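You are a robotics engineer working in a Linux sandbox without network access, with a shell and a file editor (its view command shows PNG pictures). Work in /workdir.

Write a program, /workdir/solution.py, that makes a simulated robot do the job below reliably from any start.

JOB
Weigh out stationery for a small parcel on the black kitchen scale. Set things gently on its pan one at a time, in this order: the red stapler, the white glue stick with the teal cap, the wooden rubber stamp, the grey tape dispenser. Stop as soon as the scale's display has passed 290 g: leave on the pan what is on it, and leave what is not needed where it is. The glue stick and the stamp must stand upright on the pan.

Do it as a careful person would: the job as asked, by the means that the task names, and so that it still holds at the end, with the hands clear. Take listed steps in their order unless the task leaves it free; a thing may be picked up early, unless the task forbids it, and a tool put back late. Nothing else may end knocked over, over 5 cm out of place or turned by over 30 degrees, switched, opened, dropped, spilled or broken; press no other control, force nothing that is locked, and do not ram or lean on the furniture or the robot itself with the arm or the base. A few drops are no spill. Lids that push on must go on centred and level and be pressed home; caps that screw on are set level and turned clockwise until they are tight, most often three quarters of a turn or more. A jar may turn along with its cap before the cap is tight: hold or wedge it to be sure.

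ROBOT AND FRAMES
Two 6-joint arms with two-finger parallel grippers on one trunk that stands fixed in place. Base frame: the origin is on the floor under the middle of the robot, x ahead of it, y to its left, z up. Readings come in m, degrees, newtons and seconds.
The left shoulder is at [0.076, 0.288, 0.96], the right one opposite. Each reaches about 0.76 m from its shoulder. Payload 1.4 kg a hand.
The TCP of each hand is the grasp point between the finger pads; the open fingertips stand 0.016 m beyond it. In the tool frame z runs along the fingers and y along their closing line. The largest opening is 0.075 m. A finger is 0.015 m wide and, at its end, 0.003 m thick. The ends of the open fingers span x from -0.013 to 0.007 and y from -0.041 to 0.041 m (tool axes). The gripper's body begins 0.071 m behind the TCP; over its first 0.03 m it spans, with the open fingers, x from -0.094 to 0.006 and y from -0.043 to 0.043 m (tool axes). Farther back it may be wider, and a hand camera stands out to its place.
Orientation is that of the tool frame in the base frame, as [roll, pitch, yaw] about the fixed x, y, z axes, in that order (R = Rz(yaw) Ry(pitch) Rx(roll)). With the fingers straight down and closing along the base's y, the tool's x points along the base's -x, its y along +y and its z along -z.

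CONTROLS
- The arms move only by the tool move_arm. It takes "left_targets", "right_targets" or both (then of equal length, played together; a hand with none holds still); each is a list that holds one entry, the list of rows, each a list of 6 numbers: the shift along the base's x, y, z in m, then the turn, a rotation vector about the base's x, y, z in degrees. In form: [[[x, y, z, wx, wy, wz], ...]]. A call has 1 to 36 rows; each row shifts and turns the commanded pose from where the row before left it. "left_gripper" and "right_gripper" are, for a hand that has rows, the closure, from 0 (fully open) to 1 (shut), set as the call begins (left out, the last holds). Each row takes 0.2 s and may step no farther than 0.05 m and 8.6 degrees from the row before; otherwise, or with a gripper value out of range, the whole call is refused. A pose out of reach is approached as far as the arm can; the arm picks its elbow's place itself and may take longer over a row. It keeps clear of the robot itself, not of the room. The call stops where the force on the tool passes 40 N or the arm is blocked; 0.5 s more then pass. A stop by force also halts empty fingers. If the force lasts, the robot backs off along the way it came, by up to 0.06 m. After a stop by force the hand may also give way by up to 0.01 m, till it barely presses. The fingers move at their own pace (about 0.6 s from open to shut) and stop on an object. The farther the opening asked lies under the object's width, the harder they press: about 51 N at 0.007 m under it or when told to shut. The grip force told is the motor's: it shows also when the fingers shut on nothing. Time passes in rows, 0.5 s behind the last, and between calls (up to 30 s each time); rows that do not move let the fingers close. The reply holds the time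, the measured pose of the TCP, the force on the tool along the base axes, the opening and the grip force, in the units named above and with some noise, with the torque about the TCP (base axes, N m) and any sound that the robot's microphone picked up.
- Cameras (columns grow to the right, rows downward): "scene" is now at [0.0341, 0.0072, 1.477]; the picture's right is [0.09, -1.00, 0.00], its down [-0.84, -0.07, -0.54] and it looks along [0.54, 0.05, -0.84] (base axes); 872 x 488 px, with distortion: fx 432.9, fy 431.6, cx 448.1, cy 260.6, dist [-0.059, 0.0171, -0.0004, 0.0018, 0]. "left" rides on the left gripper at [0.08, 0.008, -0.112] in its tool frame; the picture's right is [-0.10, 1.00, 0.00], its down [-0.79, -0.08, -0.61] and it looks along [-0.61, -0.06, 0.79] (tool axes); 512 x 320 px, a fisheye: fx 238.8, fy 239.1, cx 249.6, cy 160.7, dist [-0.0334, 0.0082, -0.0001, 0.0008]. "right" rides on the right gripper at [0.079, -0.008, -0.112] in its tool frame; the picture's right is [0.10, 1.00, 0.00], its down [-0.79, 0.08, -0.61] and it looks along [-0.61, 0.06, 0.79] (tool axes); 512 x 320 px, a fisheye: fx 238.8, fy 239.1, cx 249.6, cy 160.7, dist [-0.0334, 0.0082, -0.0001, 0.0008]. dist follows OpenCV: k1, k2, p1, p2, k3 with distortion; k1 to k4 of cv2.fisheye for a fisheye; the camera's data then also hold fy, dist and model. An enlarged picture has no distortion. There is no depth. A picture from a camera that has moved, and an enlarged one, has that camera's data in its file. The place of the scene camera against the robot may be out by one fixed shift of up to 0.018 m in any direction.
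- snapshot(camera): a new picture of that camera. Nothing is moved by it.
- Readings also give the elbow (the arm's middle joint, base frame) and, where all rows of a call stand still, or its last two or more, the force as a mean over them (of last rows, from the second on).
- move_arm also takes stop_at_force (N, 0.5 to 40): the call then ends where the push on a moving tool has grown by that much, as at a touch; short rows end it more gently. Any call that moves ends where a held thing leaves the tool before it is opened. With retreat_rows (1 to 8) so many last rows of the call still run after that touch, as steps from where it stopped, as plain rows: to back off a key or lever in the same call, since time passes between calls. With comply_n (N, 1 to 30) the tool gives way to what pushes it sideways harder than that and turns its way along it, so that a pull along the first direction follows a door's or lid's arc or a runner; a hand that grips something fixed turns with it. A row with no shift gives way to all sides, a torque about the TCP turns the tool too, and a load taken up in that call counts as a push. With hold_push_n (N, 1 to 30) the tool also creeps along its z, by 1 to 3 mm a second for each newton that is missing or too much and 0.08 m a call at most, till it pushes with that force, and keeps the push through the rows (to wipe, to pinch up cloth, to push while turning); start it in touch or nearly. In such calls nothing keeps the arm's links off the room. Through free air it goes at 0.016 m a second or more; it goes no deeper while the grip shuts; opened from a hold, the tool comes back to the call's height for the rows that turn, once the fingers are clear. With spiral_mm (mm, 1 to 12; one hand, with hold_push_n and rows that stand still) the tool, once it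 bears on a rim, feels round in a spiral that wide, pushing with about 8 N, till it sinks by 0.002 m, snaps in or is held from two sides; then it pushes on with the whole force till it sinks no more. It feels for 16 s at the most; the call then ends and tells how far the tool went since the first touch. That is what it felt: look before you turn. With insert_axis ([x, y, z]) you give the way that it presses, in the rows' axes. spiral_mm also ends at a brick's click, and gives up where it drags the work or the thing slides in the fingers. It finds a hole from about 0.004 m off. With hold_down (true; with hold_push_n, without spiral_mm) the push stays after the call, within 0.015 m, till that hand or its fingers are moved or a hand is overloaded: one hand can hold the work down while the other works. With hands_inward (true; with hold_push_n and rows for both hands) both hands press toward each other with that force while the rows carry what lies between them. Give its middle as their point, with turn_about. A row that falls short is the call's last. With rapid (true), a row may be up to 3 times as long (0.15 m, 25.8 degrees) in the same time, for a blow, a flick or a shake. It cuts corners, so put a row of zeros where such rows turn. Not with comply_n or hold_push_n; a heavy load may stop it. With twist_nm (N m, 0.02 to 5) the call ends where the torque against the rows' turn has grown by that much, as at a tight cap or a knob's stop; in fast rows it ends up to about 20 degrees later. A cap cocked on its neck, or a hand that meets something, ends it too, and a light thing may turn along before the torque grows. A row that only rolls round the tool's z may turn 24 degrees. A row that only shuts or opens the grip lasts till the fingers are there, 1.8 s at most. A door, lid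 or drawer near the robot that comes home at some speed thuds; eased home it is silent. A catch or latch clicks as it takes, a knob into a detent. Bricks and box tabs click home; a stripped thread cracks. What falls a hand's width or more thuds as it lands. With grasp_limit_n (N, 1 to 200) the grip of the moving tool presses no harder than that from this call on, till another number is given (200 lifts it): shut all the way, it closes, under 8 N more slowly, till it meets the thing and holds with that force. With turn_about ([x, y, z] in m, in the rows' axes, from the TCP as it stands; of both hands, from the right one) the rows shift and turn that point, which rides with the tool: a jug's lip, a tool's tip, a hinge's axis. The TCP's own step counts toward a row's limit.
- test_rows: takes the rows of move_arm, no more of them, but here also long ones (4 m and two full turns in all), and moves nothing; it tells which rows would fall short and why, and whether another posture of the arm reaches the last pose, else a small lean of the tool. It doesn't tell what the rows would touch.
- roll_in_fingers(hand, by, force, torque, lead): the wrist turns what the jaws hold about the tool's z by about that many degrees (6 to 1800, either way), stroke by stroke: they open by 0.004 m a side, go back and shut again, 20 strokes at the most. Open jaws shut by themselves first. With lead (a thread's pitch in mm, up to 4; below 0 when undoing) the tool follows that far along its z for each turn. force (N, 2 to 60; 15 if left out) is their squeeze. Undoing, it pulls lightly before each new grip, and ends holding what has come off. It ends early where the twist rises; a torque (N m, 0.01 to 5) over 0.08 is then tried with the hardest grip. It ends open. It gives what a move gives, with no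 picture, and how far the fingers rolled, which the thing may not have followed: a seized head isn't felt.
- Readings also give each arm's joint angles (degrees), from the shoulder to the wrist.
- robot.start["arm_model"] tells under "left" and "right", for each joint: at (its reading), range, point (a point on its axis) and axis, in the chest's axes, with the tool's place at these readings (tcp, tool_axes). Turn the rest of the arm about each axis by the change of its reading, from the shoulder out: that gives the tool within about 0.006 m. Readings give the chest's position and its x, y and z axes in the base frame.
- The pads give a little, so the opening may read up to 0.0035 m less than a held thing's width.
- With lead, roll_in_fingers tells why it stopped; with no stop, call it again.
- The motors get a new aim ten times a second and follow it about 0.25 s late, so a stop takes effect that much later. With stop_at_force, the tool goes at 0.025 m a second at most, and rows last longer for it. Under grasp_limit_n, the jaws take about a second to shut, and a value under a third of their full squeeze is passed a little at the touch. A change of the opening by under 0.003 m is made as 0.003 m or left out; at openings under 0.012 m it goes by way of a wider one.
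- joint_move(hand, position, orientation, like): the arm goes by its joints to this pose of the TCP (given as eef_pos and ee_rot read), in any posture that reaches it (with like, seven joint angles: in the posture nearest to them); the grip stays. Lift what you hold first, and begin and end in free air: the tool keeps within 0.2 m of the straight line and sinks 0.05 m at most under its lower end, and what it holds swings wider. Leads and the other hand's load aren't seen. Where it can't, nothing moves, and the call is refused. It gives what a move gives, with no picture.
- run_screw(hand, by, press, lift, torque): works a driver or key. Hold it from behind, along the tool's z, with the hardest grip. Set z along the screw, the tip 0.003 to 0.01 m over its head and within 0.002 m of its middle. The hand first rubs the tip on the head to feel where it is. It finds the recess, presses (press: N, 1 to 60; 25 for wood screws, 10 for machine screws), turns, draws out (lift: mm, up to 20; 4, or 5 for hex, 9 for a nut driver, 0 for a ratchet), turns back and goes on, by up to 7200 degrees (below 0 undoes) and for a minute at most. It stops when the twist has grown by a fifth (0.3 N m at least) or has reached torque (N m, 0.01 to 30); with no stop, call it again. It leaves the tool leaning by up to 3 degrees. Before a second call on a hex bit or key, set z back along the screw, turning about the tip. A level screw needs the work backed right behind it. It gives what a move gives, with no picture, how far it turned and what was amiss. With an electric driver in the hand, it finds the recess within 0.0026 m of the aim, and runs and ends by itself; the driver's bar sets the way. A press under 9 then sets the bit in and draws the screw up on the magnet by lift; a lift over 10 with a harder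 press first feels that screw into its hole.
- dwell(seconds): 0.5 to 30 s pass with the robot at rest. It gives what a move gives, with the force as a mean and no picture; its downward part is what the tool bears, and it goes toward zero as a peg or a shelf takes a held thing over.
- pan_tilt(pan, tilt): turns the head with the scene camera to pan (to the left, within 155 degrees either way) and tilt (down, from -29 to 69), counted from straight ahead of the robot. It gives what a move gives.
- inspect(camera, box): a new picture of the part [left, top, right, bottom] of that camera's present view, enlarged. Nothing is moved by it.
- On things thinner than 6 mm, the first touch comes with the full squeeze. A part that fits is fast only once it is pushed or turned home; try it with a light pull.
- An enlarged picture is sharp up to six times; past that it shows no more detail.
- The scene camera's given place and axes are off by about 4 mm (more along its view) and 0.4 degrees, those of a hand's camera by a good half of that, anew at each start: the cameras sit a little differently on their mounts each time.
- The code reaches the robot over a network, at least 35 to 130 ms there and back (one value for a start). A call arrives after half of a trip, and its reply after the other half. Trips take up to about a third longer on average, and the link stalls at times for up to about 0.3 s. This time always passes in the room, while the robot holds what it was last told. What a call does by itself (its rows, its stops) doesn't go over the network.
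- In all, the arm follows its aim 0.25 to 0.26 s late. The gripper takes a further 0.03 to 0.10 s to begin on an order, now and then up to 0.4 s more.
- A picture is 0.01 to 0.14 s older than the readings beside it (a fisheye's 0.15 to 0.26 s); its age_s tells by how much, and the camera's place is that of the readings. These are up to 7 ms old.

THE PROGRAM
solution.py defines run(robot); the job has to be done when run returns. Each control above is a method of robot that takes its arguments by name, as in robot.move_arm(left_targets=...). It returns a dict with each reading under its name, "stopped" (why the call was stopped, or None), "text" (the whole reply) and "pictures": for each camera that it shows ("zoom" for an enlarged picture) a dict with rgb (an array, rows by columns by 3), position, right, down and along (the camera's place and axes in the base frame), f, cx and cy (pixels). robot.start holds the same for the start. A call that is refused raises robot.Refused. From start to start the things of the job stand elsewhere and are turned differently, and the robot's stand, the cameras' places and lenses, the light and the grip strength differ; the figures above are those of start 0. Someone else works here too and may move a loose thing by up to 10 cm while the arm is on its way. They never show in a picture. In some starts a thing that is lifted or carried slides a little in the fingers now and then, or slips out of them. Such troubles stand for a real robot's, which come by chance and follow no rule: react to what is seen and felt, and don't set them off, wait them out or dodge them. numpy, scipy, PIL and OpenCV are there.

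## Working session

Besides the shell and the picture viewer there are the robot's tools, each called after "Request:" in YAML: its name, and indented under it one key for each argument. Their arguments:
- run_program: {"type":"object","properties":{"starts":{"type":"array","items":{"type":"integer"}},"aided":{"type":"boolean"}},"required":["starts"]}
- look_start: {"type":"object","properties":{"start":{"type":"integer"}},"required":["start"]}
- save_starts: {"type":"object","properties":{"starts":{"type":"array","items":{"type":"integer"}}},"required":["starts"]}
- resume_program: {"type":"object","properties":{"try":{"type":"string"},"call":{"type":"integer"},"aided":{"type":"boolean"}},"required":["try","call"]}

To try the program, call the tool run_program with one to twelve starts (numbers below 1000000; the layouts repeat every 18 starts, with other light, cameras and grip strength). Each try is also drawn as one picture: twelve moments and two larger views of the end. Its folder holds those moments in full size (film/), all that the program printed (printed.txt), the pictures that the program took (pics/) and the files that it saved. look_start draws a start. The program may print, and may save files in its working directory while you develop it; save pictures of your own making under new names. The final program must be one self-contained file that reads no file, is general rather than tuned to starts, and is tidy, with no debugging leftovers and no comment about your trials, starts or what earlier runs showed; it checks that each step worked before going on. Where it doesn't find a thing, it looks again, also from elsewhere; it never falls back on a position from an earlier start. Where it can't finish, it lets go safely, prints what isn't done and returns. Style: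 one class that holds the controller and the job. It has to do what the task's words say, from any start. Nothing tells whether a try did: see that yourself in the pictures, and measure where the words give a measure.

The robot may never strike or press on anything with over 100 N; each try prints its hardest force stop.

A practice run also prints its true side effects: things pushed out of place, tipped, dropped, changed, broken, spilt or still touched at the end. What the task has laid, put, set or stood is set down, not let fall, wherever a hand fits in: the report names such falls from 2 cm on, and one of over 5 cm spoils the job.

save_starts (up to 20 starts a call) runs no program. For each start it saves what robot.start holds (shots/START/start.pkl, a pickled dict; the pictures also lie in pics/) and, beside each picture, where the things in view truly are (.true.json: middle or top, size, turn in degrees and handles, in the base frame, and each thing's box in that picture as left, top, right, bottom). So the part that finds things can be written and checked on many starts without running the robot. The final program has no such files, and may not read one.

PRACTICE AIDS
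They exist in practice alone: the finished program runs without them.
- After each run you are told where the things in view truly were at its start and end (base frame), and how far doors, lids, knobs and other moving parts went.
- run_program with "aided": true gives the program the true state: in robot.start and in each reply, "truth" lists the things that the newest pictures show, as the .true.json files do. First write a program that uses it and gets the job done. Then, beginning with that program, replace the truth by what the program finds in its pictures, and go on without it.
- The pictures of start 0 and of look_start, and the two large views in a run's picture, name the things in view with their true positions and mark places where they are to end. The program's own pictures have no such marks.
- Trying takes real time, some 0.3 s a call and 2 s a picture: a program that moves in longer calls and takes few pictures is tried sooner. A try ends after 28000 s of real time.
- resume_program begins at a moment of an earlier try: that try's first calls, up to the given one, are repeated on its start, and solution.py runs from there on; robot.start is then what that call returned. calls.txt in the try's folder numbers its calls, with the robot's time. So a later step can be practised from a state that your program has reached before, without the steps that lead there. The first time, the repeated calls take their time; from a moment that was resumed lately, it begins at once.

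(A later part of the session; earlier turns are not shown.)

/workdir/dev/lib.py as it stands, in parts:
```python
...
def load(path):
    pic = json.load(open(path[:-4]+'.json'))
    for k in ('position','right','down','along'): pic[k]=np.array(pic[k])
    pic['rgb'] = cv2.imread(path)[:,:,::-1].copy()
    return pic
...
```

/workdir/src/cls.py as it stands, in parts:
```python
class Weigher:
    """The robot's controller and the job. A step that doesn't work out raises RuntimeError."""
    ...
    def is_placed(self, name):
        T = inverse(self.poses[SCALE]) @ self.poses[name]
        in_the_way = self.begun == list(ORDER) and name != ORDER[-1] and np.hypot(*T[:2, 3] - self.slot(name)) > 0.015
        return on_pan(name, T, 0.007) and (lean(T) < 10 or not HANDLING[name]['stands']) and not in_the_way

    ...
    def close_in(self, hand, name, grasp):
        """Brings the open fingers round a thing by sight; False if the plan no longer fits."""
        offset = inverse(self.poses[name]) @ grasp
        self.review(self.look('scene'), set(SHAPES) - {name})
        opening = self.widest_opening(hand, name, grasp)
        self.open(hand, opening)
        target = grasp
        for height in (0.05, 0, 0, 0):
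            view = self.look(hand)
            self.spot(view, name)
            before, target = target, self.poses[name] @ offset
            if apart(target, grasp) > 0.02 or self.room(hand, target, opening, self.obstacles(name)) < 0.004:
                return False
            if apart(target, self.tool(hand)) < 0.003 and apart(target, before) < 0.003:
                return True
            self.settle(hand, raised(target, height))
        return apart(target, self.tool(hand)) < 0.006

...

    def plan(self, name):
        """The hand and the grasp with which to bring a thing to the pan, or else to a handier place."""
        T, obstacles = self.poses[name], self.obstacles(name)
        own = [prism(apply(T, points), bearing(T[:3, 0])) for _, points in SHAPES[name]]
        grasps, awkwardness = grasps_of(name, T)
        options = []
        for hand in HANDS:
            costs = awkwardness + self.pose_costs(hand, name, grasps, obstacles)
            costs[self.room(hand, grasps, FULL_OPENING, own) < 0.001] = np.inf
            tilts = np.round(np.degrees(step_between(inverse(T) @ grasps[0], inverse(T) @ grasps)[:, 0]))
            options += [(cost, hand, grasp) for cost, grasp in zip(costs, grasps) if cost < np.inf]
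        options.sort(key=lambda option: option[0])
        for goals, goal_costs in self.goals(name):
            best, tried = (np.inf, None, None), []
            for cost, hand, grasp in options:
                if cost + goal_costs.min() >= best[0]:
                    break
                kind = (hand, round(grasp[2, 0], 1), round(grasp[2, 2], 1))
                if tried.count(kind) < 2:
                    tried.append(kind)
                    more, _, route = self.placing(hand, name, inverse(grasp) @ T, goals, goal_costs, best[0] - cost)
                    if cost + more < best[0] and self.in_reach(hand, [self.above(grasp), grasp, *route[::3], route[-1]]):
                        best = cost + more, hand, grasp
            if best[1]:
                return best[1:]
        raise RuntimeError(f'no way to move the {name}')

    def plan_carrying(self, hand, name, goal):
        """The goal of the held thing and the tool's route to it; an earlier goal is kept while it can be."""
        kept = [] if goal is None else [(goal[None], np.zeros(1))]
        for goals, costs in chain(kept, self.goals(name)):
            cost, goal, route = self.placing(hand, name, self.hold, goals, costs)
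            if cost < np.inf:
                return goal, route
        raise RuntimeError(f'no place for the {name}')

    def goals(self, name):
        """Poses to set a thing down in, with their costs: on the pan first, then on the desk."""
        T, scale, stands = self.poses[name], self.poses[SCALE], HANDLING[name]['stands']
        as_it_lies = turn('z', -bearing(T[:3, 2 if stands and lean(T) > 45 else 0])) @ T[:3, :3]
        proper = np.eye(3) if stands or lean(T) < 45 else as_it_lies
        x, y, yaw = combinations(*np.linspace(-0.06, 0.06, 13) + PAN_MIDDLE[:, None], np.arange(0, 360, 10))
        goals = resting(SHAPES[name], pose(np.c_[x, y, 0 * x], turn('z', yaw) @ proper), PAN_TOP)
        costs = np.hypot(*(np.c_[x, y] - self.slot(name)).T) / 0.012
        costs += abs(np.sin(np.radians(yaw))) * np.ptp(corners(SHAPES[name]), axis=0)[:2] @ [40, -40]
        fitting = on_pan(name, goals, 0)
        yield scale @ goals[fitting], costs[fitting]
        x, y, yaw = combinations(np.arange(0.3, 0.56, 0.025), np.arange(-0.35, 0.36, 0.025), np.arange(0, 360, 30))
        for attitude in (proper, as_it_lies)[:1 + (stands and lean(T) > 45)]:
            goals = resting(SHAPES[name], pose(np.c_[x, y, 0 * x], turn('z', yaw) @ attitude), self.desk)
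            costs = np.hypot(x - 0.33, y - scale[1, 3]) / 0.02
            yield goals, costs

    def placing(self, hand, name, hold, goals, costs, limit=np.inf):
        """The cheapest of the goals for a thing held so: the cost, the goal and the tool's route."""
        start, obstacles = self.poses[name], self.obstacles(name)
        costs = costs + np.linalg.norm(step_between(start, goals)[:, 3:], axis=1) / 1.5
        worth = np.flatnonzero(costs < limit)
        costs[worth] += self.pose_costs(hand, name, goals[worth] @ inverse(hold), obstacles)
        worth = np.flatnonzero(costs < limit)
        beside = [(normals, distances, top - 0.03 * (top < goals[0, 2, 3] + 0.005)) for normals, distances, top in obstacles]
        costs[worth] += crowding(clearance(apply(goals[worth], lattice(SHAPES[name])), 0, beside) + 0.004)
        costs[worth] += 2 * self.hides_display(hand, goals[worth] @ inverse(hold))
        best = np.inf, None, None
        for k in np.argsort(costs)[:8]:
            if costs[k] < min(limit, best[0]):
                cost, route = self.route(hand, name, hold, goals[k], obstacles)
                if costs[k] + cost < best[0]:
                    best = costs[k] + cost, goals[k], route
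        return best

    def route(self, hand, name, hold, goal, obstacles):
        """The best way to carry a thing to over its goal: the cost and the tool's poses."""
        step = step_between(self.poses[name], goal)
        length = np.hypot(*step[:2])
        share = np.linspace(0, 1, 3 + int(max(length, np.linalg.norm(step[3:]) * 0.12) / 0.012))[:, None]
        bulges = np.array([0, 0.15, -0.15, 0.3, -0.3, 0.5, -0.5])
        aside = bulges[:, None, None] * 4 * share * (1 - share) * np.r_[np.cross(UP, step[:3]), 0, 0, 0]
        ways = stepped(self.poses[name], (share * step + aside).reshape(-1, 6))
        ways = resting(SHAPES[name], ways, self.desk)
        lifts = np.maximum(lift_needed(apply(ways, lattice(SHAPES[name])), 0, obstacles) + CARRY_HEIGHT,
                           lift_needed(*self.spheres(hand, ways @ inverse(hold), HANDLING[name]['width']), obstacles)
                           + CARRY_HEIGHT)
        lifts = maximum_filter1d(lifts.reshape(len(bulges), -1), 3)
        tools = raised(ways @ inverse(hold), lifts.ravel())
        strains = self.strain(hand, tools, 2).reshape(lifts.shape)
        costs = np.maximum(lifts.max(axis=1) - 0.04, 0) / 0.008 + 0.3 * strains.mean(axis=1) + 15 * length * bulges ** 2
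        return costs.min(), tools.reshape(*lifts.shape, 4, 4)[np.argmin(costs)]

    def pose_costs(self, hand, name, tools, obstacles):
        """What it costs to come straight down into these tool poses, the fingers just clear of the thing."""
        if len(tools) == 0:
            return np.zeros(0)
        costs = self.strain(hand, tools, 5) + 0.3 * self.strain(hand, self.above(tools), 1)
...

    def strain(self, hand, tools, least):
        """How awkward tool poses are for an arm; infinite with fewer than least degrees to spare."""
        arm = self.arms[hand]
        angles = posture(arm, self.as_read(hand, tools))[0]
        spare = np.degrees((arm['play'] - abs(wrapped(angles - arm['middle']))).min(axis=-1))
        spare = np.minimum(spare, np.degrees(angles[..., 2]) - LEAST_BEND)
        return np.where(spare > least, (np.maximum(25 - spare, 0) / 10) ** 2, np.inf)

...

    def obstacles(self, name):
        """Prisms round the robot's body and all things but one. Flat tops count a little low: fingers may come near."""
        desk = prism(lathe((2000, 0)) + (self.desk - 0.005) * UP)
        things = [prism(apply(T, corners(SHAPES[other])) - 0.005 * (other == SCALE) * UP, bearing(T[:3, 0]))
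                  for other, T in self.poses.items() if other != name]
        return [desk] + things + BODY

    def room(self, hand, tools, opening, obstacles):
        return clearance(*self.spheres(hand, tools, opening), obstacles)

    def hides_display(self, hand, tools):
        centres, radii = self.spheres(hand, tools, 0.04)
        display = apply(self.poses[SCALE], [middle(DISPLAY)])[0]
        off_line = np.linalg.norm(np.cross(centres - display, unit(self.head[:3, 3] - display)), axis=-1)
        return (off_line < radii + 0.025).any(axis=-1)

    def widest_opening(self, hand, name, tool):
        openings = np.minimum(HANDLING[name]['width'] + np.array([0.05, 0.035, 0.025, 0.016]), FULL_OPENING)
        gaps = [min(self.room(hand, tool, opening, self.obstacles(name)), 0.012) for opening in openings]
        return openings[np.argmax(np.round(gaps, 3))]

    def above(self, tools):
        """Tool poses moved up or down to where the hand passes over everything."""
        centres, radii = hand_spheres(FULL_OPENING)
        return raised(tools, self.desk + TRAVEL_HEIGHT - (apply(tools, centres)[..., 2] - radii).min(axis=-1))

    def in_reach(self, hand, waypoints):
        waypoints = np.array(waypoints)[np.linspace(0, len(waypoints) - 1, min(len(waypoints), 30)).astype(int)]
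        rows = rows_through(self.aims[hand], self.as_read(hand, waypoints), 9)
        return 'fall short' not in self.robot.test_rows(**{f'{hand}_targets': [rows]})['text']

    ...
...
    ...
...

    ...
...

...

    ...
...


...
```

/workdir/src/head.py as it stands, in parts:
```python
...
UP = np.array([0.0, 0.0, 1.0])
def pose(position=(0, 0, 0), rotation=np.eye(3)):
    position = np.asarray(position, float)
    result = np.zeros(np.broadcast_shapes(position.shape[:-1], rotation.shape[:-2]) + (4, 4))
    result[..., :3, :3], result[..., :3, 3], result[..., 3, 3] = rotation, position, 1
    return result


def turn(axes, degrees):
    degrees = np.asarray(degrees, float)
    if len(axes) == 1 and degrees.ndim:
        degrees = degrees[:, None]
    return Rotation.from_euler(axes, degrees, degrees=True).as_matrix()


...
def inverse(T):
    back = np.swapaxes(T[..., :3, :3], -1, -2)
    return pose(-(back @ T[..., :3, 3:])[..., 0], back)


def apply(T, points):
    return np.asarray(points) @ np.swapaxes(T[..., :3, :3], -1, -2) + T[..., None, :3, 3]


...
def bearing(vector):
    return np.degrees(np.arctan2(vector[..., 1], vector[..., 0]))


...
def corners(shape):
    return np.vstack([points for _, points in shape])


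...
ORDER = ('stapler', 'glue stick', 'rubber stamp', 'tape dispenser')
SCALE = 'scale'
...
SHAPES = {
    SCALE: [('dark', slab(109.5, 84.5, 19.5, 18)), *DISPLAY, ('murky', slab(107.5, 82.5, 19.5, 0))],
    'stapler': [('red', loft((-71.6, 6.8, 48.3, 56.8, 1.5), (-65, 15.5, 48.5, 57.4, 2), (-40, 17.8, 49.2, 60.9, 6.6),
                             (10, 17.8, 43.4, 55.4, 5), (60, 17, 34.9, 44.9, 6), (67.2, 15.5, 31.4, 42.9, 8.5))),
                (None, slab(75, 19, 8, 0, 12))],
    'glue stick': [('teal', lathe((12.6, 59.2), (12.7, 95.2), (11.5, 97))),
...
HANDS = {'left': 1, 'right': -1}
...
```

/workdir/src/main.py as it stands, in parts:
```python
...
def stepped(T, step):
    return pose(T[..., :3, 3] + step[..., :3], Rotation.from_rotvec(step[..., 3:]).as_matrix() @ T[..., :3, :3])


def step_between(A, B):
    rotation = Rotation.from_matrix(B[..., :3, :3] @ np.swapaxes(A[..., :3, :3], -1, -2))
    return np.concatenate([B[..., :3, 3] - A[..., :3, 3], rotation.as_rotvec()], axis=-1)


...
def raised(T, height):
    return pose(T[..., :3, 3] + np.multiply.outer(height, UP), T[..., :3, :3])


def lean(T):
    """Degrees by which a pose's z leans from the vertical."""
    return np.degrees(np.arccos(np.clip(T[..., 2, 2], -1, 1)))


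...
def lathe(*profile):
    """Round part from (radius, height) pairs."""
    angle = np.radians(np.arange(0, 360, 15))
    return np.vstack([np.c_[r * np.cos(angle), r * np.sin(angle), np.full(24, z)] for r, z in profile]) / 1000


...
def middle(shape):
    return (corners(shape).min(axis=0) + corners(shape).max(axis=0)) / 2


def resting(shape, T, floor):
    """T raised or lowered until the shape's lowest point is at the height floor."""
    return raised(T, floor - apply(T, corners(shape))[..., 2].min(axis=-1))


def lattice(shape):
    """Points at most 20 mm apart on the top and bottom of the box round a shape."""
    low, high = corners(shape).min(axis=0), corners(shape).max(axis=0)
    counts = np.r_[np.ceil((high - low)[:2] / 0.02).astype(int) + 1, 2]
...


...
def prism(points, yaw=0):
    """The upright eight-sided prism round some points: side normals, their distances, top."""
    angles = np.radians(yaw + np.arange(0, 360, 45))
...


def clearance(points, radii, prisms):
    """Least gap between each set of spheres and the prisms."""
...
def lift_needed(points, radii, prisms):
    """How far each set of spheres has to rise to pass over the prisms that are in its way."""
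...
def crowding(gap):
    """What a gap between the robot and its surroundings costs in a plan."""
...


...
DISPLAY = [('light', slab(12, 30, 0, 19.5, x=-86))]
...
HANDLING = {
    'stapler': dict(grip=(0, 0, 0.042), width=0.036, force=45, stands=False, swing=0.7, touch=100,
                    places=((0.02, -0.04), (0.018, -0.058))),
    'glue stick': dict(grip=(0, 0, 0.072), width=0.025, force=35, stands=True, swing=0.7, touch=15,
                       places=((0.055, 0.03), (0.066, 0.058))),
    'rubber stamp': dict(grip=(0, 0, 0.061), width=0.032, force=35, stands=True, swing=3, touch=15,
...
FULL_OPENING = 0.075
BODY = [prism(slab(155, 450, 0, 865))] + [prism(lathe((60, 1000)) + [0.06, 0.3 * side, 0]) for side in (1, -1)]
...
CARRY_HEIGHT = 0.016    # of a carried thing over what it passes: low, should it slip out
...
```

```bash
        if seen['match'] < 0.75 or seen['visible'] < 0.95:
            return None
        low, high = corners(DISPLAY).min(axis=0), corners(DISPLAY).max(axis=0)
        face = np.column_stack(combinations(np.linspace(high[0], low[0], 96), np.linspace(high[1], low[1], 240), high[2]))
        pixels = project(view, apply(seen['pose'], face)).reshape(96, 240, 2)
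        return read_number(sample(view['rgb'].astype(np.float32).mean(axis=2), pixels))

    def weigh(self):
        """A steady reading of the display, from the head or else from a hand."""
        for camera in ('scene', *HANDS):
            if camera != 'scene':
                self.calibrate()
                self.travel(camera, self.viewpoints(camera, apply(self.poses[SCALE], [middle(DISPLAY)])[0])[0])
            readings = [self.read_display(camera)]
            while len(readings) < 5 and (readings[-1] is None or readings.count(readings[-1]) < 2):
                self.robot.dwell(seconds=0.5)
                readings.append(self.read_display(camera))
            self.clear_hands()
            if readings[-1] is not None and readings.count(readings[-1]) > 1:
                return readings[-1]
        raise RuntimeError('the display cannot be read')

    # ----------------------------------------------------- the arms' errors

    def calibrate(self):
        """Lets each hand look at its fingers and at the scale from several sides."""
        for hand in HANDS:
            if self.errors[hand]:
                continue
            scale, views = self.poses[SCALE], []
            for viewpoint in self.viewpoints(hand, scale[:3, 3]):
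                self.travel(hand, viewpoint)
                views.append((self.look(hand), self.read_pose(hand)))
            self.clear_hands()
            self.survey()
            if self.poses[SCALE] is not scale or SCALE in self.lost:
                raise RuntimeError('the scale has moved')
            shape, doubt = fingers(self.reading[f'{hand}_grip_width']), spread(2.3, 2.3, 0.25, 0.25)
            fits = [follow(behind(dict(view, camera=self.mounts[hand]), []), shape, pose(), doubt, 0.01)
                    for view, _ in views]
            shifts = [seen['pose'][:3, 3] for seen in fits if seen['match'] > 0.2]
            if shifts:
                self.mounts[hand][:3, 3] -= np.median(shifts, axis=0)
            for view, read in views:
                self.sight_scale(view, hand, read, spread(30, 30, 5, 5), 0.09)
            if not self.errors[hand] or len(self.errors[hand]['sightings']) < 3:
                self.errors[hand] = None
                raise RuntimeError(f'the {hand} hand has no good sight of the scale')

    def viewpoints(self, hand, target):
        """Up to six unlike tool poses from which a hand's camera sees a point, the handiest first."""
        heading, tilt, distance = combinations(np.arange(-45, 46, 15), np.arange(5, 56, 10), (0.3, 0.34, 0.38, 0.42))
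        rotations = pointing(heading + bearing(target - self.arms[hand]['base']), tilt)
        offsets = self.mounts[hand][:3, 3] + distance[:, None] * unit(np.array([-0.25, 0, 1]))
        tools = pose(target - (rotations @ offsets[..., None])[..., 0], rotations)
        costs = self.strain(hand, tools, 8) + crowding(self.room(hand, tools, FULL_OPENING, BODY) - 0.03)
        costs += 10 * distance + abs(heading) / 45 + abs(tilt - 25) / 30
        order = [k for k in np.argsort(costs) if costs[k] < np.inf and tools[k, 2, 3] > self.above(tools[k])[2, 3] + 0.01]
        if not order:
            raise RuntimeError(f'the {hand} hand cannot look at the scale')
        angles, chosen = posture(self.arms[hand], tools)[0], order[:1]
        for _ in range(5):
            chosen.append(min(order, key=lambda k: likeness(wrapped(angles[k] - angles[chosen]), 0).max()))
        return tools[chosen]

    def sight_scale(self, view, hand, read, doubt, reach):
        """Learns an arm's error from where its camera sees the scale; read is the tool's pose as it was read."""
        believed, scale = self.as_true(hand, read), self.poses[SCALE]
        view = dict(self.sight_of(view, SCALE), camera=believed @ self.mounts[hand])
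        seen = follow(view, SHAPES[SCALE], scale, doubt, reach)
        if seen['match'] < 0.65 or seen['visible'] < 0.3 or SCALE in self.lost:
            return
        lever = np.eye(6)
        lever[:3, 3:] = np.cross(np.eye(3), believed[:3, 3] - scale[:3, 3]).T
        error = step_between(read, scale @ inverse(seen['pose']) @ believed) - lever @ seen['step']
        covariance = 4 * lever @ seen['covariance'] @ lever.T + np.diag(spread(0.5, 0.5, 0.1, 0.1) ** 2)
        earlier = self.errors[hand]['sightings'] if self.errors[hand] else []
        self.errors[hand] = explain(earlier + [(*error_modes(self.arms[hand], read), error, covariance)])

    def error_at(self, hand, read):
        known = self.errors[hand]
        if not known:
            return np.zeros(read.shape[:-2] + (6,))
        angles, modes = error_modes(self.arms[hand], read)
        return known['offsets'] @ modes + likeness(angles, known['angles']) @ known['rests']

    def as_true(self, hand, read):
        return stepped(read, self.error_at(hand, read))

    def as_read(self, hand, true):
        return stepped(true, -self.error_at(hand, stepped(true, -self.error_at(hand, true))))

    # --------------------------------------------------------------- moving

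    def read_pose(self, hand):
        return pose(self.reading[f'{hand}_eef_pos'], turn('xyz', self.reading[f'{hand}_ee_rot']))

    def tool(self, hand):
        """Where the tool truly is."""
        return self.as_true(hand, self.read_pose(hand))

    def move(self, hand, waypoints, pace=0.04, catch_up=1.0, rest=1, **options):
        """Takes the tool through true poses, making good that share of its present lag, and rests some rows."""
        rows = []
        if len(waypoints):
            targets = self.as_read(hand, np.array(waypoints))
            lag = step_between(self.aims[hand], self.read_pose(hand))
            rows = rows_through(stepped(self.aims[hand], catch_up * lag), targets, pace)
            self.aims[hand] = targets[-1]
        rows += [[0.0] * 6] * rest
        for first in range(0, len(rows), 36):
            self.reading = self.robot.move_arm(**{f'{hand}_targets': [rows[first:first + 36]]}, **options)
            if self.reading['stopped']:
                self.aims[hand] = self.read_pose(hand)
            if self.held and hand == self.hand:
                self.check_grip(hand)
            if self.reading['stopped']:
                if 'stop_at_force' in options:
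                    return
                raise RuntimeError(self.reading['stopped'])

    def settle(self, hand, target, pace=0.02, tries=3):
        """Moves to a pose and makes good what the soft joints leave."""
        self.move(hand, [target], pace)
        for _ in range(tries):
            if apart(self.tool(hand), target) < 0.002:
                break
            self.move(hand, [target], pace, catch_up=0.7)

    def travel(self, hand, target):
        """Takes the empty hand straight up, and over everything to a pose, where it opens."""
        clear = self.above(self.tool(hand))
        if self.tool(hand)[2, 3] < clear[2, 3] - 0.015:
            self.move(hand, [clear], pace=0.02, rest=0)
        self.move(hand, [target], **{f'{hand}_gripper': 0.0})

    def open(self, hand, opening):
        self.move(hand, [], rest=3, **{f'{hand}_gripper': float(1 - opening / FULL_OPENING)})


def run(robot):
    Weigher(robot).run()
E
python3 - <<'E'
s=open('/workdir/src/head.py').read()
def rep(a,b):
    global s
    assert s.count(a)==1,(s.count(a),a)
    s=s.replace(a,b)
rep('import cv2\n','from itertools import chain\n\nimport cv2\n')
rep("SCALE = 'scale'\n","SCALE = 'scale'\nROUNDS = 16     # of looking and fetching, the failed ones included\n")
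rep("LEAST_BEND = 18 ","STAGE = 10              # waypoints between two looks at a carried thing\nLEAST_BEND = 18 ")
rep("width=0.036, force=45, stands=False,","width=0.036, force=45, stands=False, swing=0.7,")
rep("width=0.025, force=35, stands=True,","width=0.025, force=35, stands=True, swing=0.7,")
rep("width=0.032, force=35, stands=True,","width=0.032, force=35, stands=True, swing=3,")
rep("width=0.058, force=60, stands=False,","width=0.058, force=60, stands=False, swing=0.7,")
rep('''
# --------------------------------------------------------------- the robot
''','''

def grip_point(name, T):
    """Where to take a thing that lies as T says, in its own frame."""
    return np.array(HANDLING[name]['grip'] if HANDLING[name]['stands'] or lean(T) < 45 else middle(SHAPES[name]))


def grasps_of(name, T):
    """Tool poses that take a thing with a level closing line, and how awkward each is."""
    stands = HANDLING[name]['stands']
    if stands and lean(T) < 30:
        headings = np.arange(-180, 180, 15)
    else:
        headings = bearing(T[:3, 2 if stands else 0]) + np.array([0, 180])
    heading, tilt, short = combinations(headings, np.arange(-60, 61, 5), (0, 0.005, 0.009))
    rotations = pointing(heading, tilt)
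    grasps = pose(apply(T, [grip_point(name, T)]) - short[:, None] * rotations[..., 2], rotations)
    return grasps, ((tilt - 22) / 20) ** 2 + short / 0.003


def on_pan(name, T, slack):
    """Whether a thing at T, in the scale's frame, lies well on the pan."""
    centre, rim = (abs(apply(T, points)[..., :2] - PAN_MIDDLE) for points in ([middle(SHAPES[name])], lattice(SHAPES[name])))
    overhang = 0 if HANDLING[name]['stands'] else np.array([0.012, 0.006])
    return (centre < PAN_HALF - 0.012 + slack).all(axis=(-2, -1)) & (rim < PAN_HALF + overhang + slack).all(axis=(-2, -1))


# --------------------------------------------------------------- the robot
''')
open('/workdir/src/head.py','w').write(s)
E
cat > build.sh <<'E'
#!/bin/bash
# build.sh [debug]
cd /workdir
cat src/head.py src/cls.py > src/main.py
if [ "$1" = debug ]; then cat src/main.py src/debug.py > solution.py; else cp src/main.py solution.py; fi
python3 -c "import ast;ast.parse(open('solution.py').read())" && wc -l solution.py
E
chmod +x build.sh; cat src/head.py src/cls.py > src/main.py; python3 -c "exec(open('src/main.py').read())"
```

```text
(no output)
```

```bash
cd /workdir; cat > dev/plantest.py <<'E'
import pickle,json,time,sys
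exec(open('src/head.py').read()+open('src/cls.py').read())
np.set_printoptions(precision=3,suppress=True,linewidth=200)
class Fake:
    Refused=KeyError
    def __init__(s,st): s.start=pickle.load(open(f'shots/{st}/start.pkl','rb'))
    def test_rows(s,**k): return {'text':''}
def world(st):
    T={}
    for c in ['scene','left','right']:
        for t in json.load(open(f'shots/{st}/pics/000_{c}.true.json'))['things']: T[t['name']]=t
    w=Weigher(Fake(st)); w.desk=.74; w.lost=set(); w.head=pose((0.03,0,1.477))
    w.poses={n:pose([*T[n]['centre'][:2],.74],turn('z',T[n]['yaw'])) for n in ORDER}
    w.poses[SCALE]=pose([*T['kitchen scale']['centre'][:2],.74])
    return w
def describe(w,hand,T):
    z=T[:3,2]; y=T[:3,1]; head=bearing(np.cross(y,UP)); f=turn('z',head)[:,0]
    return 'h%4.0f t%3.0f s%.1f'%(head,np.degrees(np.arctan2(z@f,-z[2])),w.strain(hand,T,0))
def bring(w,name,verbose=True,limit=4):
    out=[]
    for trip in range(limit):
        t=time.time()
        try: hand,grasp=w.plan(name)
        except RuntimeError as e: out.append('FAIL '+name); return False,out
        t=time.time()-t
        w.hold=inverse(grasp)@w.poses[name]
        goal,route=w.plan_carrying(hand,name,None)
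        low=apply(route@w.hold,corners(SHAPES[name]))[...,2].min(1)-w.desk
        w.poses[name]=goal; L=inverse(w.poses[SCALE])@goal
        out.append('%s %s>%s (%3.0f,%3.0f,%4.0f) z%2.0f %.1fs'%(hand[0],describe(w,hand,grasp),describe(w,hand,goal@inverse(w.hold)),L[0,3]*1e3,L[1,3]*1e3,bearing(L[:3,0]),low.max()*1e3,t))
        if w.is_placed(name): return True,out
    out.append('LOOP '+name); return False,out
if __name__=='__main__':
  for st in map(int,sys.argv[1:]) if sys.argv[1:] else range(18):
    w=world(st); o=[]
    for n in ORDER[:3]:
        w.begun.append(n); o+=bring(w,n)[1]
    print('%2d'%st,' | '.join(o),[len(w.viewpoints(h,w.poses[SCALE][:3,3])) for h in HANDS],flush=True)
E
python3 dev/plantest.py
```

```text
Traceback (most recent call last):
  File "/workdir/dev/plantest.py", line 37, in <module>
    w.begun.append(n); o+=bring(w,n)[1]
                          ~~~~~^^^^^
  File "/workdir/dev/plantest.py", line 23, in bring
    try: hand,grasp=w.plan(name)
                    ~~~~~~^^^^^^
  File "<string>", line 793, in plan
  File "<string>", line 825, in goals
ValueError: operands could not be broadcast together with shapes (6084,) (2,) 
```

```bash
cd /workdir; python3 - <<'E'
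s=open('src/cls.py').read()
def rep(a,b):
    global s
    assert s.count(a)==1,(s.count(a),a)
    s=s.replace(a,b)
rep("costs += abs(np.sin(np.radians(yaw))) * np.ptp(corners(SHAPES[name]), axis=0)[:2] @ [40, -40]","costs += abs(np.sin(np.radians(yaw))) * (np.ptp(corners(SHAPES[name]), axis=0) @ [40, -40, 0])")
rep("            tilts = np.round(np.degrees(step_between(inverse(T) @ grasps[0], inverse(T) @ grasps)[:, 0]))\n","")
open('src/cls.py','w').write(s)
E
python3 dev/plantest.py
```

```text
 0 r h -47 t 40 s0.0>h   0 t 40 s0.0 ( 18,-50, 180) z30 0.1s | r h -15 t 45 s0.0>h  24 t 45 s0.0 ( 38, 20,-100) z30 0.7s | r h  45 t 50 s0.0>h  32 t 50 s0.0 (-22, 30, 120) z31 0.5s [6, 6]
 1 r h -24 t 30 s0.0>h   0 t 30 s0.0 ( 18,-40, 180) z30 0.1s | r h -15 t 35 s0.0>h  14 t 35 s0.0 ( 48, 30, 130) z30 0.3s | r h   0 t 35 s0.0>h -29 t 35 s0.0 (-12, 40,-170) z30 0.3s [6, 6]
 2 r h  84 t 20 s0.0>h  -0 t 20 s0.0 ( 18,-40, 180) z30 0.0s | r h  30 t 35 s0.0>h  29 t 35 s0.0 ( 48, 30,-160) z30 0.3s | l h -75 t 30 s0.0>h -11 t 30 s0.0 ( -2, 40,  90) z30 0.3s [6, 6]
 3 r h  44 t 25 s0.0>h  -0 t 25 s0.0 ( 18,-40, 180) z30 0.0s | r h  45 t 35 s0.0>h  42 t 35 s0.0 ( 58, 30, 110) z30 0.3s | l h -60 t 30 s0.0>h -33 t 30 s0.0 ( -2, 40, -90) z31 0.2s [6, 6]
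 4 r h -20 t 20 s0.0>h   0 t 20 s0.0 ( 18,-40, 180) z30 0.0s | r h  45 t 30 s0.0>h  46 t 30 s0.0 ( 58, 30,-120) z30 0.3s | r h  15 t 25 s0.0>h -27 t 25 s0.0 ( -2, 40,   0) z30 0.2s [6, 6]
 5 r h  70 t 35 s0.0>h  10 t 35 s0.0 ( 18,-40,-170) z30 0.1s | l h -30 t 50 s0.0>h -29 t 50 s0.0 ( 48, 40,   0) z30 0.6s | r h  60 t 35 s0.0>h  33 t 35 s0.0 (-12, 30,-160) z30 0.3s [6, 6]
 6 r h  82 t 30 s0.0>h  10 t 30 s0.0 ( 18,-40,  10) z30 0.1s | l h -45 t 45 s0.0>h -30 t 45 s0.0 ( 48, 40, 150) z30 0.4s | r h  30 t 35 s0.0>h  46 t 35 s0.0 (-12, 30,   0) z30 0.3s [6, 6]
 7 r h   0 t 20 s0.0>h   0 t 20 s0.0 ( 18,-40,   0) z30 0.0s | r h  30 t 20 s0.0>h  31 t 20 s0.0 ( 58, 30,-160) z30 0.2s | l h -90 t 35 s0.0>h -32 t 35 s0.0 (-12, 40, 170) z30 0.2s [6, 6]
 8 r h -24 t 20 s0.0>h   0 t 20 s0.0 ( 18,-40,   0) z30 0.0s | r h  60 t 20 s0.0>h  58 t 20 s0.0 ( 58, 30,  70) z30 0.2s | l h -75 t 30 s0.0>h -68 t 30 s0.0 (-12, 40,   0) z30 0.2s [6, 6]
 9 r h -48 t 20 s0.0>h  -0 t 20 s0.0 ( 18,-40, 180) z30 0.0s | r h  75 t 30 s0.0>h  77 t 30 s0.0 ( 58, 30,  80) z30 0.3s | r h   0 t 20 s0.0>h  33 t 20 s0.0 (-12, 30,   0) z30 0.3s [6, 6]
10 r h  82 t 20 s0.0>h   0 t 20 s0.0 ( 18,-40,   0) z30 0.0s | r h  60 t 35 s0.0>h  46 t 35 s0.0 ( 58, 30, 110) z30 0.3s | l h -75 t 30 s0.0>h -57 t 30 s0.0 (-12, 40,  90) z30 0.2s [6, 6]
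11 r h  52 t 20 s0.0>h  -0 t 20 s0.0 ( 18,-40, 180) z30 0.0s | r h  30 t 35 s0.0>h  26 t 35 s0.0 ( 58, 30, 140) z30 0.4s | l h-105 t 30 s0.0>h -16 t 30 s0.0 (-12, 40, 180) z30 0.2s [6, 6]
12 r h -25 t 20 s0.0>h   0 t 20 s0.0 ( 18,-40, 180) z30 0.0s | r h  45 t 25 s0.0>h  42 t 25 s0.0 ( 58, 30, 170) z30 0.2s | l h -75 t 20 s0.0>h -32 t 20 s0.0 (-12, 40, 180) z30 0.2s [6, 6]
13 r h -12 t 25 s0.0>h  -0 t 25 s0.0 ( 18,-40,   0) z30 0.0s | r h  15 t 35 s0.0>h  23 t 35 s0.0 ( 48, 30,  80) z30 0.3s | l h -75 t 30 s0.0>h -33 t 30 s0.0 (-12, 40, -10) z30 0.2s [6, 6]
14 r h  63 t 30 s0.0>h  10 t 30 s0.0 ( 18,-40,-170) z30 0.0s | l h -45 t 35 s0.0>h -41 t 35 s0.0 ( 58, 40,-140) z30 0.3s | l h -60 t 30 s0.0>h -49 t 30 s0.0 (-12, 40,-160) z30 0.2s [6, 6]
15 r h  70 t 20 s0.0>h  -0 t 20 s0.0 ( 18,-40, 180) z30 0.0s | r h  45 t 25 s0.0>h  39 t 25 s0.0 ( 58, 30,-150) z30 0.2s | l h -75 t 20 s0.0>h -31 t 20 s0.0 (-12, 40,   0) z30 0.2s [6, 6]
16 r h -11 t 45 s0.0>h  10 t 45 s0.0 ( 18,-40,-170) z30 0.1s | l h -30 t 60 s0.0>h -31 t 60 s0.0 ( 48, 40,  70) z30 0.6s | l h -60 t 45 s0.0>h -21 t 45 s0.0 (-12, 40,-140) z30 0.3s [6, 6]
17 r h -18 t 20 s0.0>h   0 t 20 s0.0 ( 18,-40,   0) z30 0.0s | r h  45 t 25 s0.0>h  41 t 25 s0.0 ( 58, 30,  90) z30 0.2s | r h  45 t 25 s0.0>h -22 t 25 s0.0 (-12, 40,   0) z30 0.3s [6, 6]
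```

```bash
cd /workdir; python3 - <<'E'
s=open('src/cls.py').read()
def rep(a,b,n=1):
    global s
    assert s.count(a)==n,(s.count(a),a)
    s=s.replace(a,b)
def between(a,b,new):
    global s
    i=s.index(a); j=s.index(b,i); s=s[:i]+new+s[j:]
between("    def plan(self, name):","    def plan_carrying(",'''    def plan(self, name):
        """The hand and the grasp with which to bring a thing to the pan, or else to a handier place."""
        T = self.poses[name]
        own = [prism(apply(T, points), bearing(T[:3, 0])) for _, points in SHAPES[name]]
        grasps, awkwardness = grasps_of(name, T)
        options = []
        for hand in HANDS:
            costs = awkwardness + self.pose_costs(hand, name, grasps)
            costs[clearance(*self.spheres(hand, grasps, FULL_OPENING), own) < 0.001] = np.inf
            options += [(cost, hand, grasp) for cost, grasp in zip(costs, grasps) if cost < np.inf]
        options.sort(key=lambda option: option[0])
        for goals, goal_costs in self.goals(name):
            best, tried = (np.inf, None, None), []
            for cost, hand, grasp in options:
                kind = hand, *np.round(grasp[2, :3], 2)
                if cost + goal_costs.min(initial=np.inf) < best[0] and tried.count(kind) < 2:
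                    tried.append(kind)
                    more, _, route = self.placing(hand, name, inverse(grasp) @ T, goals, goal_costs, best[0] - cost)
                    if cost + more < best[0] and self.in_reach(hand, [self.above(grasp), grasp, *route]):
                        best = cost + more, hand, grasp
            if best[1]:
                return best[1:]
        raise RuntimeError(f'no way to move the {name}')

''')
between("    def placing(self","    def strain(",'''    def placing(self, hand, name, hold, goals, costs, limit=np.inf):
        """The cheapest of the goals for a thing held so: the cost, the goal and the tool's route."""
        costs = costs + np.linalg.norm(step_between(self.poses[name], goals)[:, 3:], axis=1) / 1.5
        goals, costs = goals[costs < limit], costs[costs < limit]
        costs += self.pose_costs(hand, name, goals @ inverse(hold))
        goals, costs = goals[costs < limit], costs[costs < limit]
        costs += crowding(clearance(apply(goals, lattice(SHAPES[name])), 0, self.obstacles(name)) + 0.003)
        costs += 2 * self.hides_display(hand, goals @ inverse(hold))
        best = np.inf, None, None
        for k in np.argsort(costs)[:8]:
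            if costs[k] < min(limit, best[0]):
                cost, route = self.route(hand, name, hold, goals[k])
                if costs[k] + cost < best[0]:
                    best = costs[k] + cost, goals[k], route
        return best

    def route(self, hand, name, hold, goal):
        """The best low way to carry a thing to over its goal: the cost and the tool's poses."""
        shape, obstacles = SHAPES[name], self.obstacles(name) + self.floors()
        step = step_between(self.poses[name], goal)
        length = np.hypot(*step[:2])
        share = np.linspace(0, 1, 3 + int(max(length, 0.12 * np.linalg.norm(step[3:])) / 0.012))[:, None]
        bulges = np.array([0, 0.15, -0.15, 0.3, -0.3, 0.5, -0.5])
        aside = bulges[:, None, None] * 4 * share * (1 - share) * np.r_[np.cross(UP, step[:3]), 0, 0, 0]
        ways = resting(shape, stepped(self.poses[name], (share * step + aside).reshape(-1, 6)), self.desk)
        tools = ways @ inverse(hold)
        lifts = np.maximum(lift_needed(apply(ways, lattice(shape)), 0, obstacles),
                           lift_needed(*self.spheres(hand, tools, HANDLING[name]['width']), obstacles))
        lifts = maximum_filter1d(lifts.reshape(len(bulges), -1), 3) + CARRY_HEIGHT
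        tools = raised(tools, lifts.ravel())
        costs = np.maximum(lifts.max(axis=1) - 0.04, 0) / 0.008 + 15 * length * bulges ** 2
        costs += 0.3 * self.strain(hand, tools, 2).reshape(lifts.shape).mean(axis=1)
        return costs.min(), tools.reshape(*lifts.shape, 4, 4)[np.argmin(costs)]

    def pose_costs(self, hand, name, tools):
        """What it costs to come straight down into these tool poses, the fingers just clear of the thing."""
        costs = self.strain(hand, tools, 5) + 0.3 * self.strain(hand, self.above(tools), 1)
        opening, fine = min(HANDLING[name]['width'] + 0.02, FULL_OPENING), costs < np.inf
        costs[fine] += crowding(self.room(hand, name, tools[fine], opening))
        return costs

''')
between("    def obstacles(self","    def hides_display(",'''    def obstacles(self, name):
        """Prisms round the robot's body and round the things, but for the scale and the one named."""
        return BODY + [prism(apply(T, corners(SHAPES[other])), bearing(T[:3, 0]))
                       for other, T in self.poses.items() if other not in (name, SCALE)]

    def floors(self):
        scale = self.poses[SCALE]
        return [prism(apply(scale, corners(SHAPES[SCALE])), bearing(scale[:3, 0])), prism(apply(scale, lathe((2000, 0))))]

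    def room(self, hand, name, tools, opening):
        """The gap round the robot at these tool poses; it may come nearer to the floors than to the things."""
        spheres = self.spheres(hand, tools, opening)
        return np.minimum(clearance(*spheres, self.obstacles(name)), clearance(*spheres, self.floors()) + 0.005)

''')
rep("self.room(hand, target, opening, self.obstacles(name))","self.room(hand, name, target, opening)")
rep("self.room(hand, tool, opening, self.obstacles(name))","self.room(hand, name, tool, opening)")
rep("self.room(hand, tools, FULL_OPENING, BODY)","self.room(hand, SCALE, tools, FULL_OPENING)")
rep('''            costs = np.hypot(x - 0.33, y - scale[1, 3]) / 0.02
            yield goals, costs
''','''            free = clearance(apply(goals, lattice(SHAPES[name]) * [1, 1, 0.1]), 0, self.floors()[:1]) > 0.02
            yield goals[free], np.hypot(x - 0.33, y - scale[1, 3])[free] / 0.02
''')
open('src/cls.py','w').write(s)
E
python3 dev/plantest.py 0 2 8 16
cat > src/debug.py <<'E'


# ---- debugging tail (not part of the final program)
import pickle, time, traceback
np.set_printoptions(precision=1, suppress=True, linewidth=200)
LOG = open('log.txt', 'w'); RECORD = []; STATE = dict(w=None, n=0, truth={})
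def log(*a):
    print('%6.1f' % STATE['w'].reading.get('clock', 0), *a, file=LOG, flush=True)
def mm(step): return '[%s | %s]' % (' '.join('%.1f' % v for v in step[:3] * 1000), ' '.join('%.1f' % v for v in np.degrees(step[3:])))
def brief(T):
    return '(%.3f %.3f %.3f yaw %.0f lean %.1f)' % (*T[:3, 3], bearing(T[:3, 0]), lean(T))
def name_of(shape):
    if shape is DISPLAY: return 'display'
    for n, s in SHAPES.items():
        if s is shape or (len(s) == len(shape) and s[0][0] == shape[0][0] and len(s[0][1]) == len(shape[0][1])): return n
    return 'fingers'
_follow = follow
def follow(view, shape, T, doubt, reach):
    seen = _follow(view, shape, T, doubt, reach)
    if not STATE.get('quiet'):
        log('    fit #%d %s %s m%.2f v%.2f s%.0f' % (view['id'], view['name'], name_of(shape), seen['match'], seen['visible'], seen['support']), mm(step_between(T, seen['pose'])))
        RECORD.append(dict(id=view['id'], camera=view['camera'], what=name_of(shape), shape=shape, T=T, doubt=doubt, reach=reach, pose=seen['pose'], match=seen['match'],
                           free=cv2.imencode('.png', np.uint16(np.minimum(view['free'], 9) * 1000))[1]))
    return seen
VIEWS = {}
class Spy:
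    def __init__(s, robot): s.r = robot; s.start = robot.start; s.Refused = robot.Refused
    def __getattr__(s, k):
        f = getattr(s.r, k)
        def call(**a):
            r = f(**a); STATE['n'] += 1
            for t in r.get('truth') or []: STATE['truth'][t['name']] = t
            if k == 'test_rows' and 'fall short' in r['text']: log('   test_rows', r['text'][:200])
            if r.get('stopped'): log('   STOPPED', r['stopped'])
            return r
        return call
class Debug(Weigher):
    def look(s, camera, around=None):
        v = super().look(camera, around); v['id'] = STATE['n']
        VIEWS[v['id']] = {k: x for k, x in v.items() if k not in ('layers', 'robot')}
        VIEWS[v['id']].update(poses=dict(s.poses), desk=s.desk, rgb=cv2.imencode('.png', v['rgb'])[1], robot=v['robot'])
        return v
    def versus(s, name):
        t, S = STATE['truth'].get(name), STATE['truth'].get('kitchen scale')
        if not t or not S or name not in s.poses or 'yaw' not in t: return ''
        own = apply(s.poses[name], [middle(SHAPES[name])])[0] - s.poses[SCALE][:3, 3]
        return 'vs truth %s yaw %.0f tilt %s' % ((own - t['centre'] + S['centre'])[:2] * 1000, (bearing(s.poses[name][:3, 0]) - t['yaw'] + 180) % 360 - 180, t.get('tilt'))
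    def recognise(s, view, name, spot):
        STATE['quiet'] = True; seen = super().recognise(view, name, spot); STATE['quiet'] = False
        log('   recognise #%d %s at %s m%.2f v%.2f s%.0f' % (view['id'], name, np.round(spot * 1000), seen['match'], seen['visible'], seen['support']), brief(seen['pose']))
        RECORD.append(dict(id=view['id'], camera=view['camera'], what=name, shape=SHAPES[name], spot=spot, pose=seen['pose'], match=seen['match'],
                           free=cv2.imencode('.png', np.uint16(np.minimum(view['free'], 9) * 1000))[1]))
        return seen
    def find(s, view, name):
        super().find(view, name); log('  find', name, 'LOST' if name in s.lost else s.versus(name))
    def plan(s, name):
        t = time.process_time(); hand, g = super().plan(name)
        head = bearing(np.cross(g[:3, 1], UP))
        log('PLAN', name, hand, brief(s.poses[name]), 'heading %.0f tilt %.0f' % (head, np.degrees(np.arctan2(g[:3, 2] @ turn('z', head)[:, 0], -g[2, 2]))), '%.1fs' % (time.process_time() - t))
        return hand, g
    def plan_carrying(s, hand, name, goal):
        goal, route = super().plan_carrying(hand, name, goal)
        log('  carry', brief(s.poses[name]), s.versus(name), '-> scale', brief(inverse(s.poses[SCALE]) @ goal), len(route), 'top %.0f' % (1000 * (apply(route @ s.hold, corners(SHAPES[name]))[..., 2].min(1).max() - s.desk)))
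        return goal, route
    def move(s, hand, waypoints, pace=0.04, catch_up=1.0, rest=1, **o):
        try: super().move(hand, waypoints, pace, catch_up, rest, **o)
        finally:
            log('   move', hand, len(waypoints), np.round(s.tool(hand)[:3, 3] * 1000), 'miss', mm(step_between(s.aims[hand], s.read_pose(hand))), 'w %.1f f %.0f' % (s.reading[hand + '_grip_width'] * 1000, s.reading[hand + '_grip_force']), 'F', s.reading[hand + '_force'])
    def sight_scale(s, view, hand, read, doubt, reach):
        before = s.error_at(hand, read); super().sight_scale(view, hand, read, doubt, reach)
        log('   sight', hand, len(s.errors[hand]['sightings']) if s.errors[hand] else 0, 'error', mm(s.error_at(hand, read)), 'change', mm(s.error_at(hand, read) - before))
    def calibrate(s):
        old = {h: m.copy() for h, m in s.mounts.items()}; todo = not all(s.errors.values()); super().calibrate()
        if todo: log('MOUNTS', [(s.mounts[h] - old[h])[:3, 3] * 1000 for h in HANDS], [np.degrees(s.errors[h]['offsets'][:6]) for h in HANDS])
    def read_display(s, camera):
        STATE['quiet'] = False; g = super().read_display(camera); log('   display', camera, g); return g
    def spot(s, view, name):
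        super().spot(view, name); log('  spot', brief(s.poses[name]), s.versus(name))
for _n in ('take', 'deliver', 'lower', 'release', 'survey', 'make_sure_of', 'close_in'):
    def _wrap(n):
        def f(s, *a):
            log(n.upper(), *[x for x in a if isinstance(x, str)])
            try: return getattr(Weigher, n)(s, *a)
            except RuntimeError as e: log('!!', n, e); raise
        return f
    setattr(Debug, _n, _wrap(_n))
def run(robot):
    w = STATE['w'] = Debug(Spy(robot))
    try: w.run()
    except Exception: traceback.print_exc(file=LOG); raise
    finally:
        log('END cpu %.0f' % time.process_time()); pickle.dump((VIEWS, RECORD), open('views.pkl', 'wb'))
E
./build.sh debug
```

```text
 0 r h -47 t 40 s0.0>h   0 t 40 s0.0 ( 18,-50, 180) z35 0.1s | r h -15 t 45 s0.0>h  24 t 45 s0.0 ( 38, 20,-100) z35 0.7s | r h  45 t 50 s0.0>h  32 t 50 s0.0 (-22, 30, 120) z36 0.6s [6, 6]
 2 r h  84 t 20 s0.0>h  -0 t 20 s0.0 ( 18,-40, 180) z35 0.0s | r h  30 t 35 s0.0>h  29 t 35 s0.0 ( 48, 30,-160) z35 0.3s | l h -75 t 30 s0.0>h -11 t 30 s0.0 ( -2, 40,  90) z35 0.2s [6, 6]
 8 r h -24 t 20 s0.0>h   0 t 20 s0.0 ( 18,-40,   0) z35 0.0s | r h  60 t 20 s0.0>h  58 t 20 s0.0 ( 58, 30,  70) z35 0.2s | l h -75 t 30 s0.0>h -68 t 30 s0.0 (-12, 40,   0) z35 0.2s [6, 6]
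16 r h -11 t 45 s0.0>h  10 t 45 s0.0 ( 18,-40,-170) z35 0.1s | l h -30 t 60 s0.0>h -31 t 60 s0.0 ( 48, 40,  70) z35 0.6s | l h -60 t 45 s0.0>h -21 t 45 s0.0 (-12, 40,-140) z35 0.3s [6, 6]
1310 solution.py
```

Request:
run_program:
  starts: [2]
  aided: true

```text
start 2: the program ran to its end; ended at 196 s after 196 calls; force stops 0; side effects: none; picture: runs/009_start2/film.png
truly, at the start (base frame, m): stapler middle [0.474, -0.243, 0.756], turned -96.0 degrees; kitchen scale pan top [0.536, -0.05, 0.758], turned -90.0 degrees; glue stick middle [0.338, 0.12, 0.788], turned -159.0 degrees; rubber stamp middle [0.378, 0.198, 0.779], turned 26.0 degrees; tape dispenser middle [0.442, -0.401, 0.776], turned -31.0 degrees; brown paper bag middle [0.33, -0.725, 0.885]; kitchen scale tare button middle [0.432, -0.105, 0.759], slid to -0.0 (shut 0.0, open 0.002); kitchen scale middle [0.518, -0.05, 0.749], turned -90.0 degrees; stapler arm middle [0.474, -0.244, 0.781], turned to -0.0 degrees (shut 0.0, open 9.0)
truly, at the end (base frame, m): stapler middle [0.538, -0.099, 0.774], turned -180.0 degrees; kitchen scale pan top [0.536, -0.05, 0.758], turned -90.0 degrees; glue stick middle [0.565, -0.022, 0.806], turned -168.0 degrees; rubber stamp middle [0.506, -0.011, 0.797], turned 90.0 degrees; tape dispenser middle [0.442, -0.401, 0.776], turned -31.0 degrees; brown paper bag middle [0.33, -0.725, 0.885]; kitchen scale tare button middle [0.432, -0.105, 0.759], slid to -0.0 (shut 0.0, open 0.002)
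truly, parts that move: kitchen scale tare button slides from 0 (shut) to 2 (open) mm: -0 at the start, -0 to -0 on the way, -0 at the end; stapler arm turns from 0 (shut) to 9 (open) degrees: -0 at the start, -0 to 0.1 on the way, -0 at the end; button of the front black pen slides from 0 (shut) to 6 (open) mm: -0 at the start, -0 to -0 on the way, -0 at the end; button of the side black pen slides from 0 (shut) to 6 (open) mm: -0 at the start, -0 to -0 on the way, -0 at the end; button of the rear black pen slides from 0 (shut) to 6 (open) mm: -0 at the start, -0 to -0 on the way, -0 at the end
The display reads 0 g.
The display reads 230 g.
The display reads 270 g.
The display reads 315 g.
```

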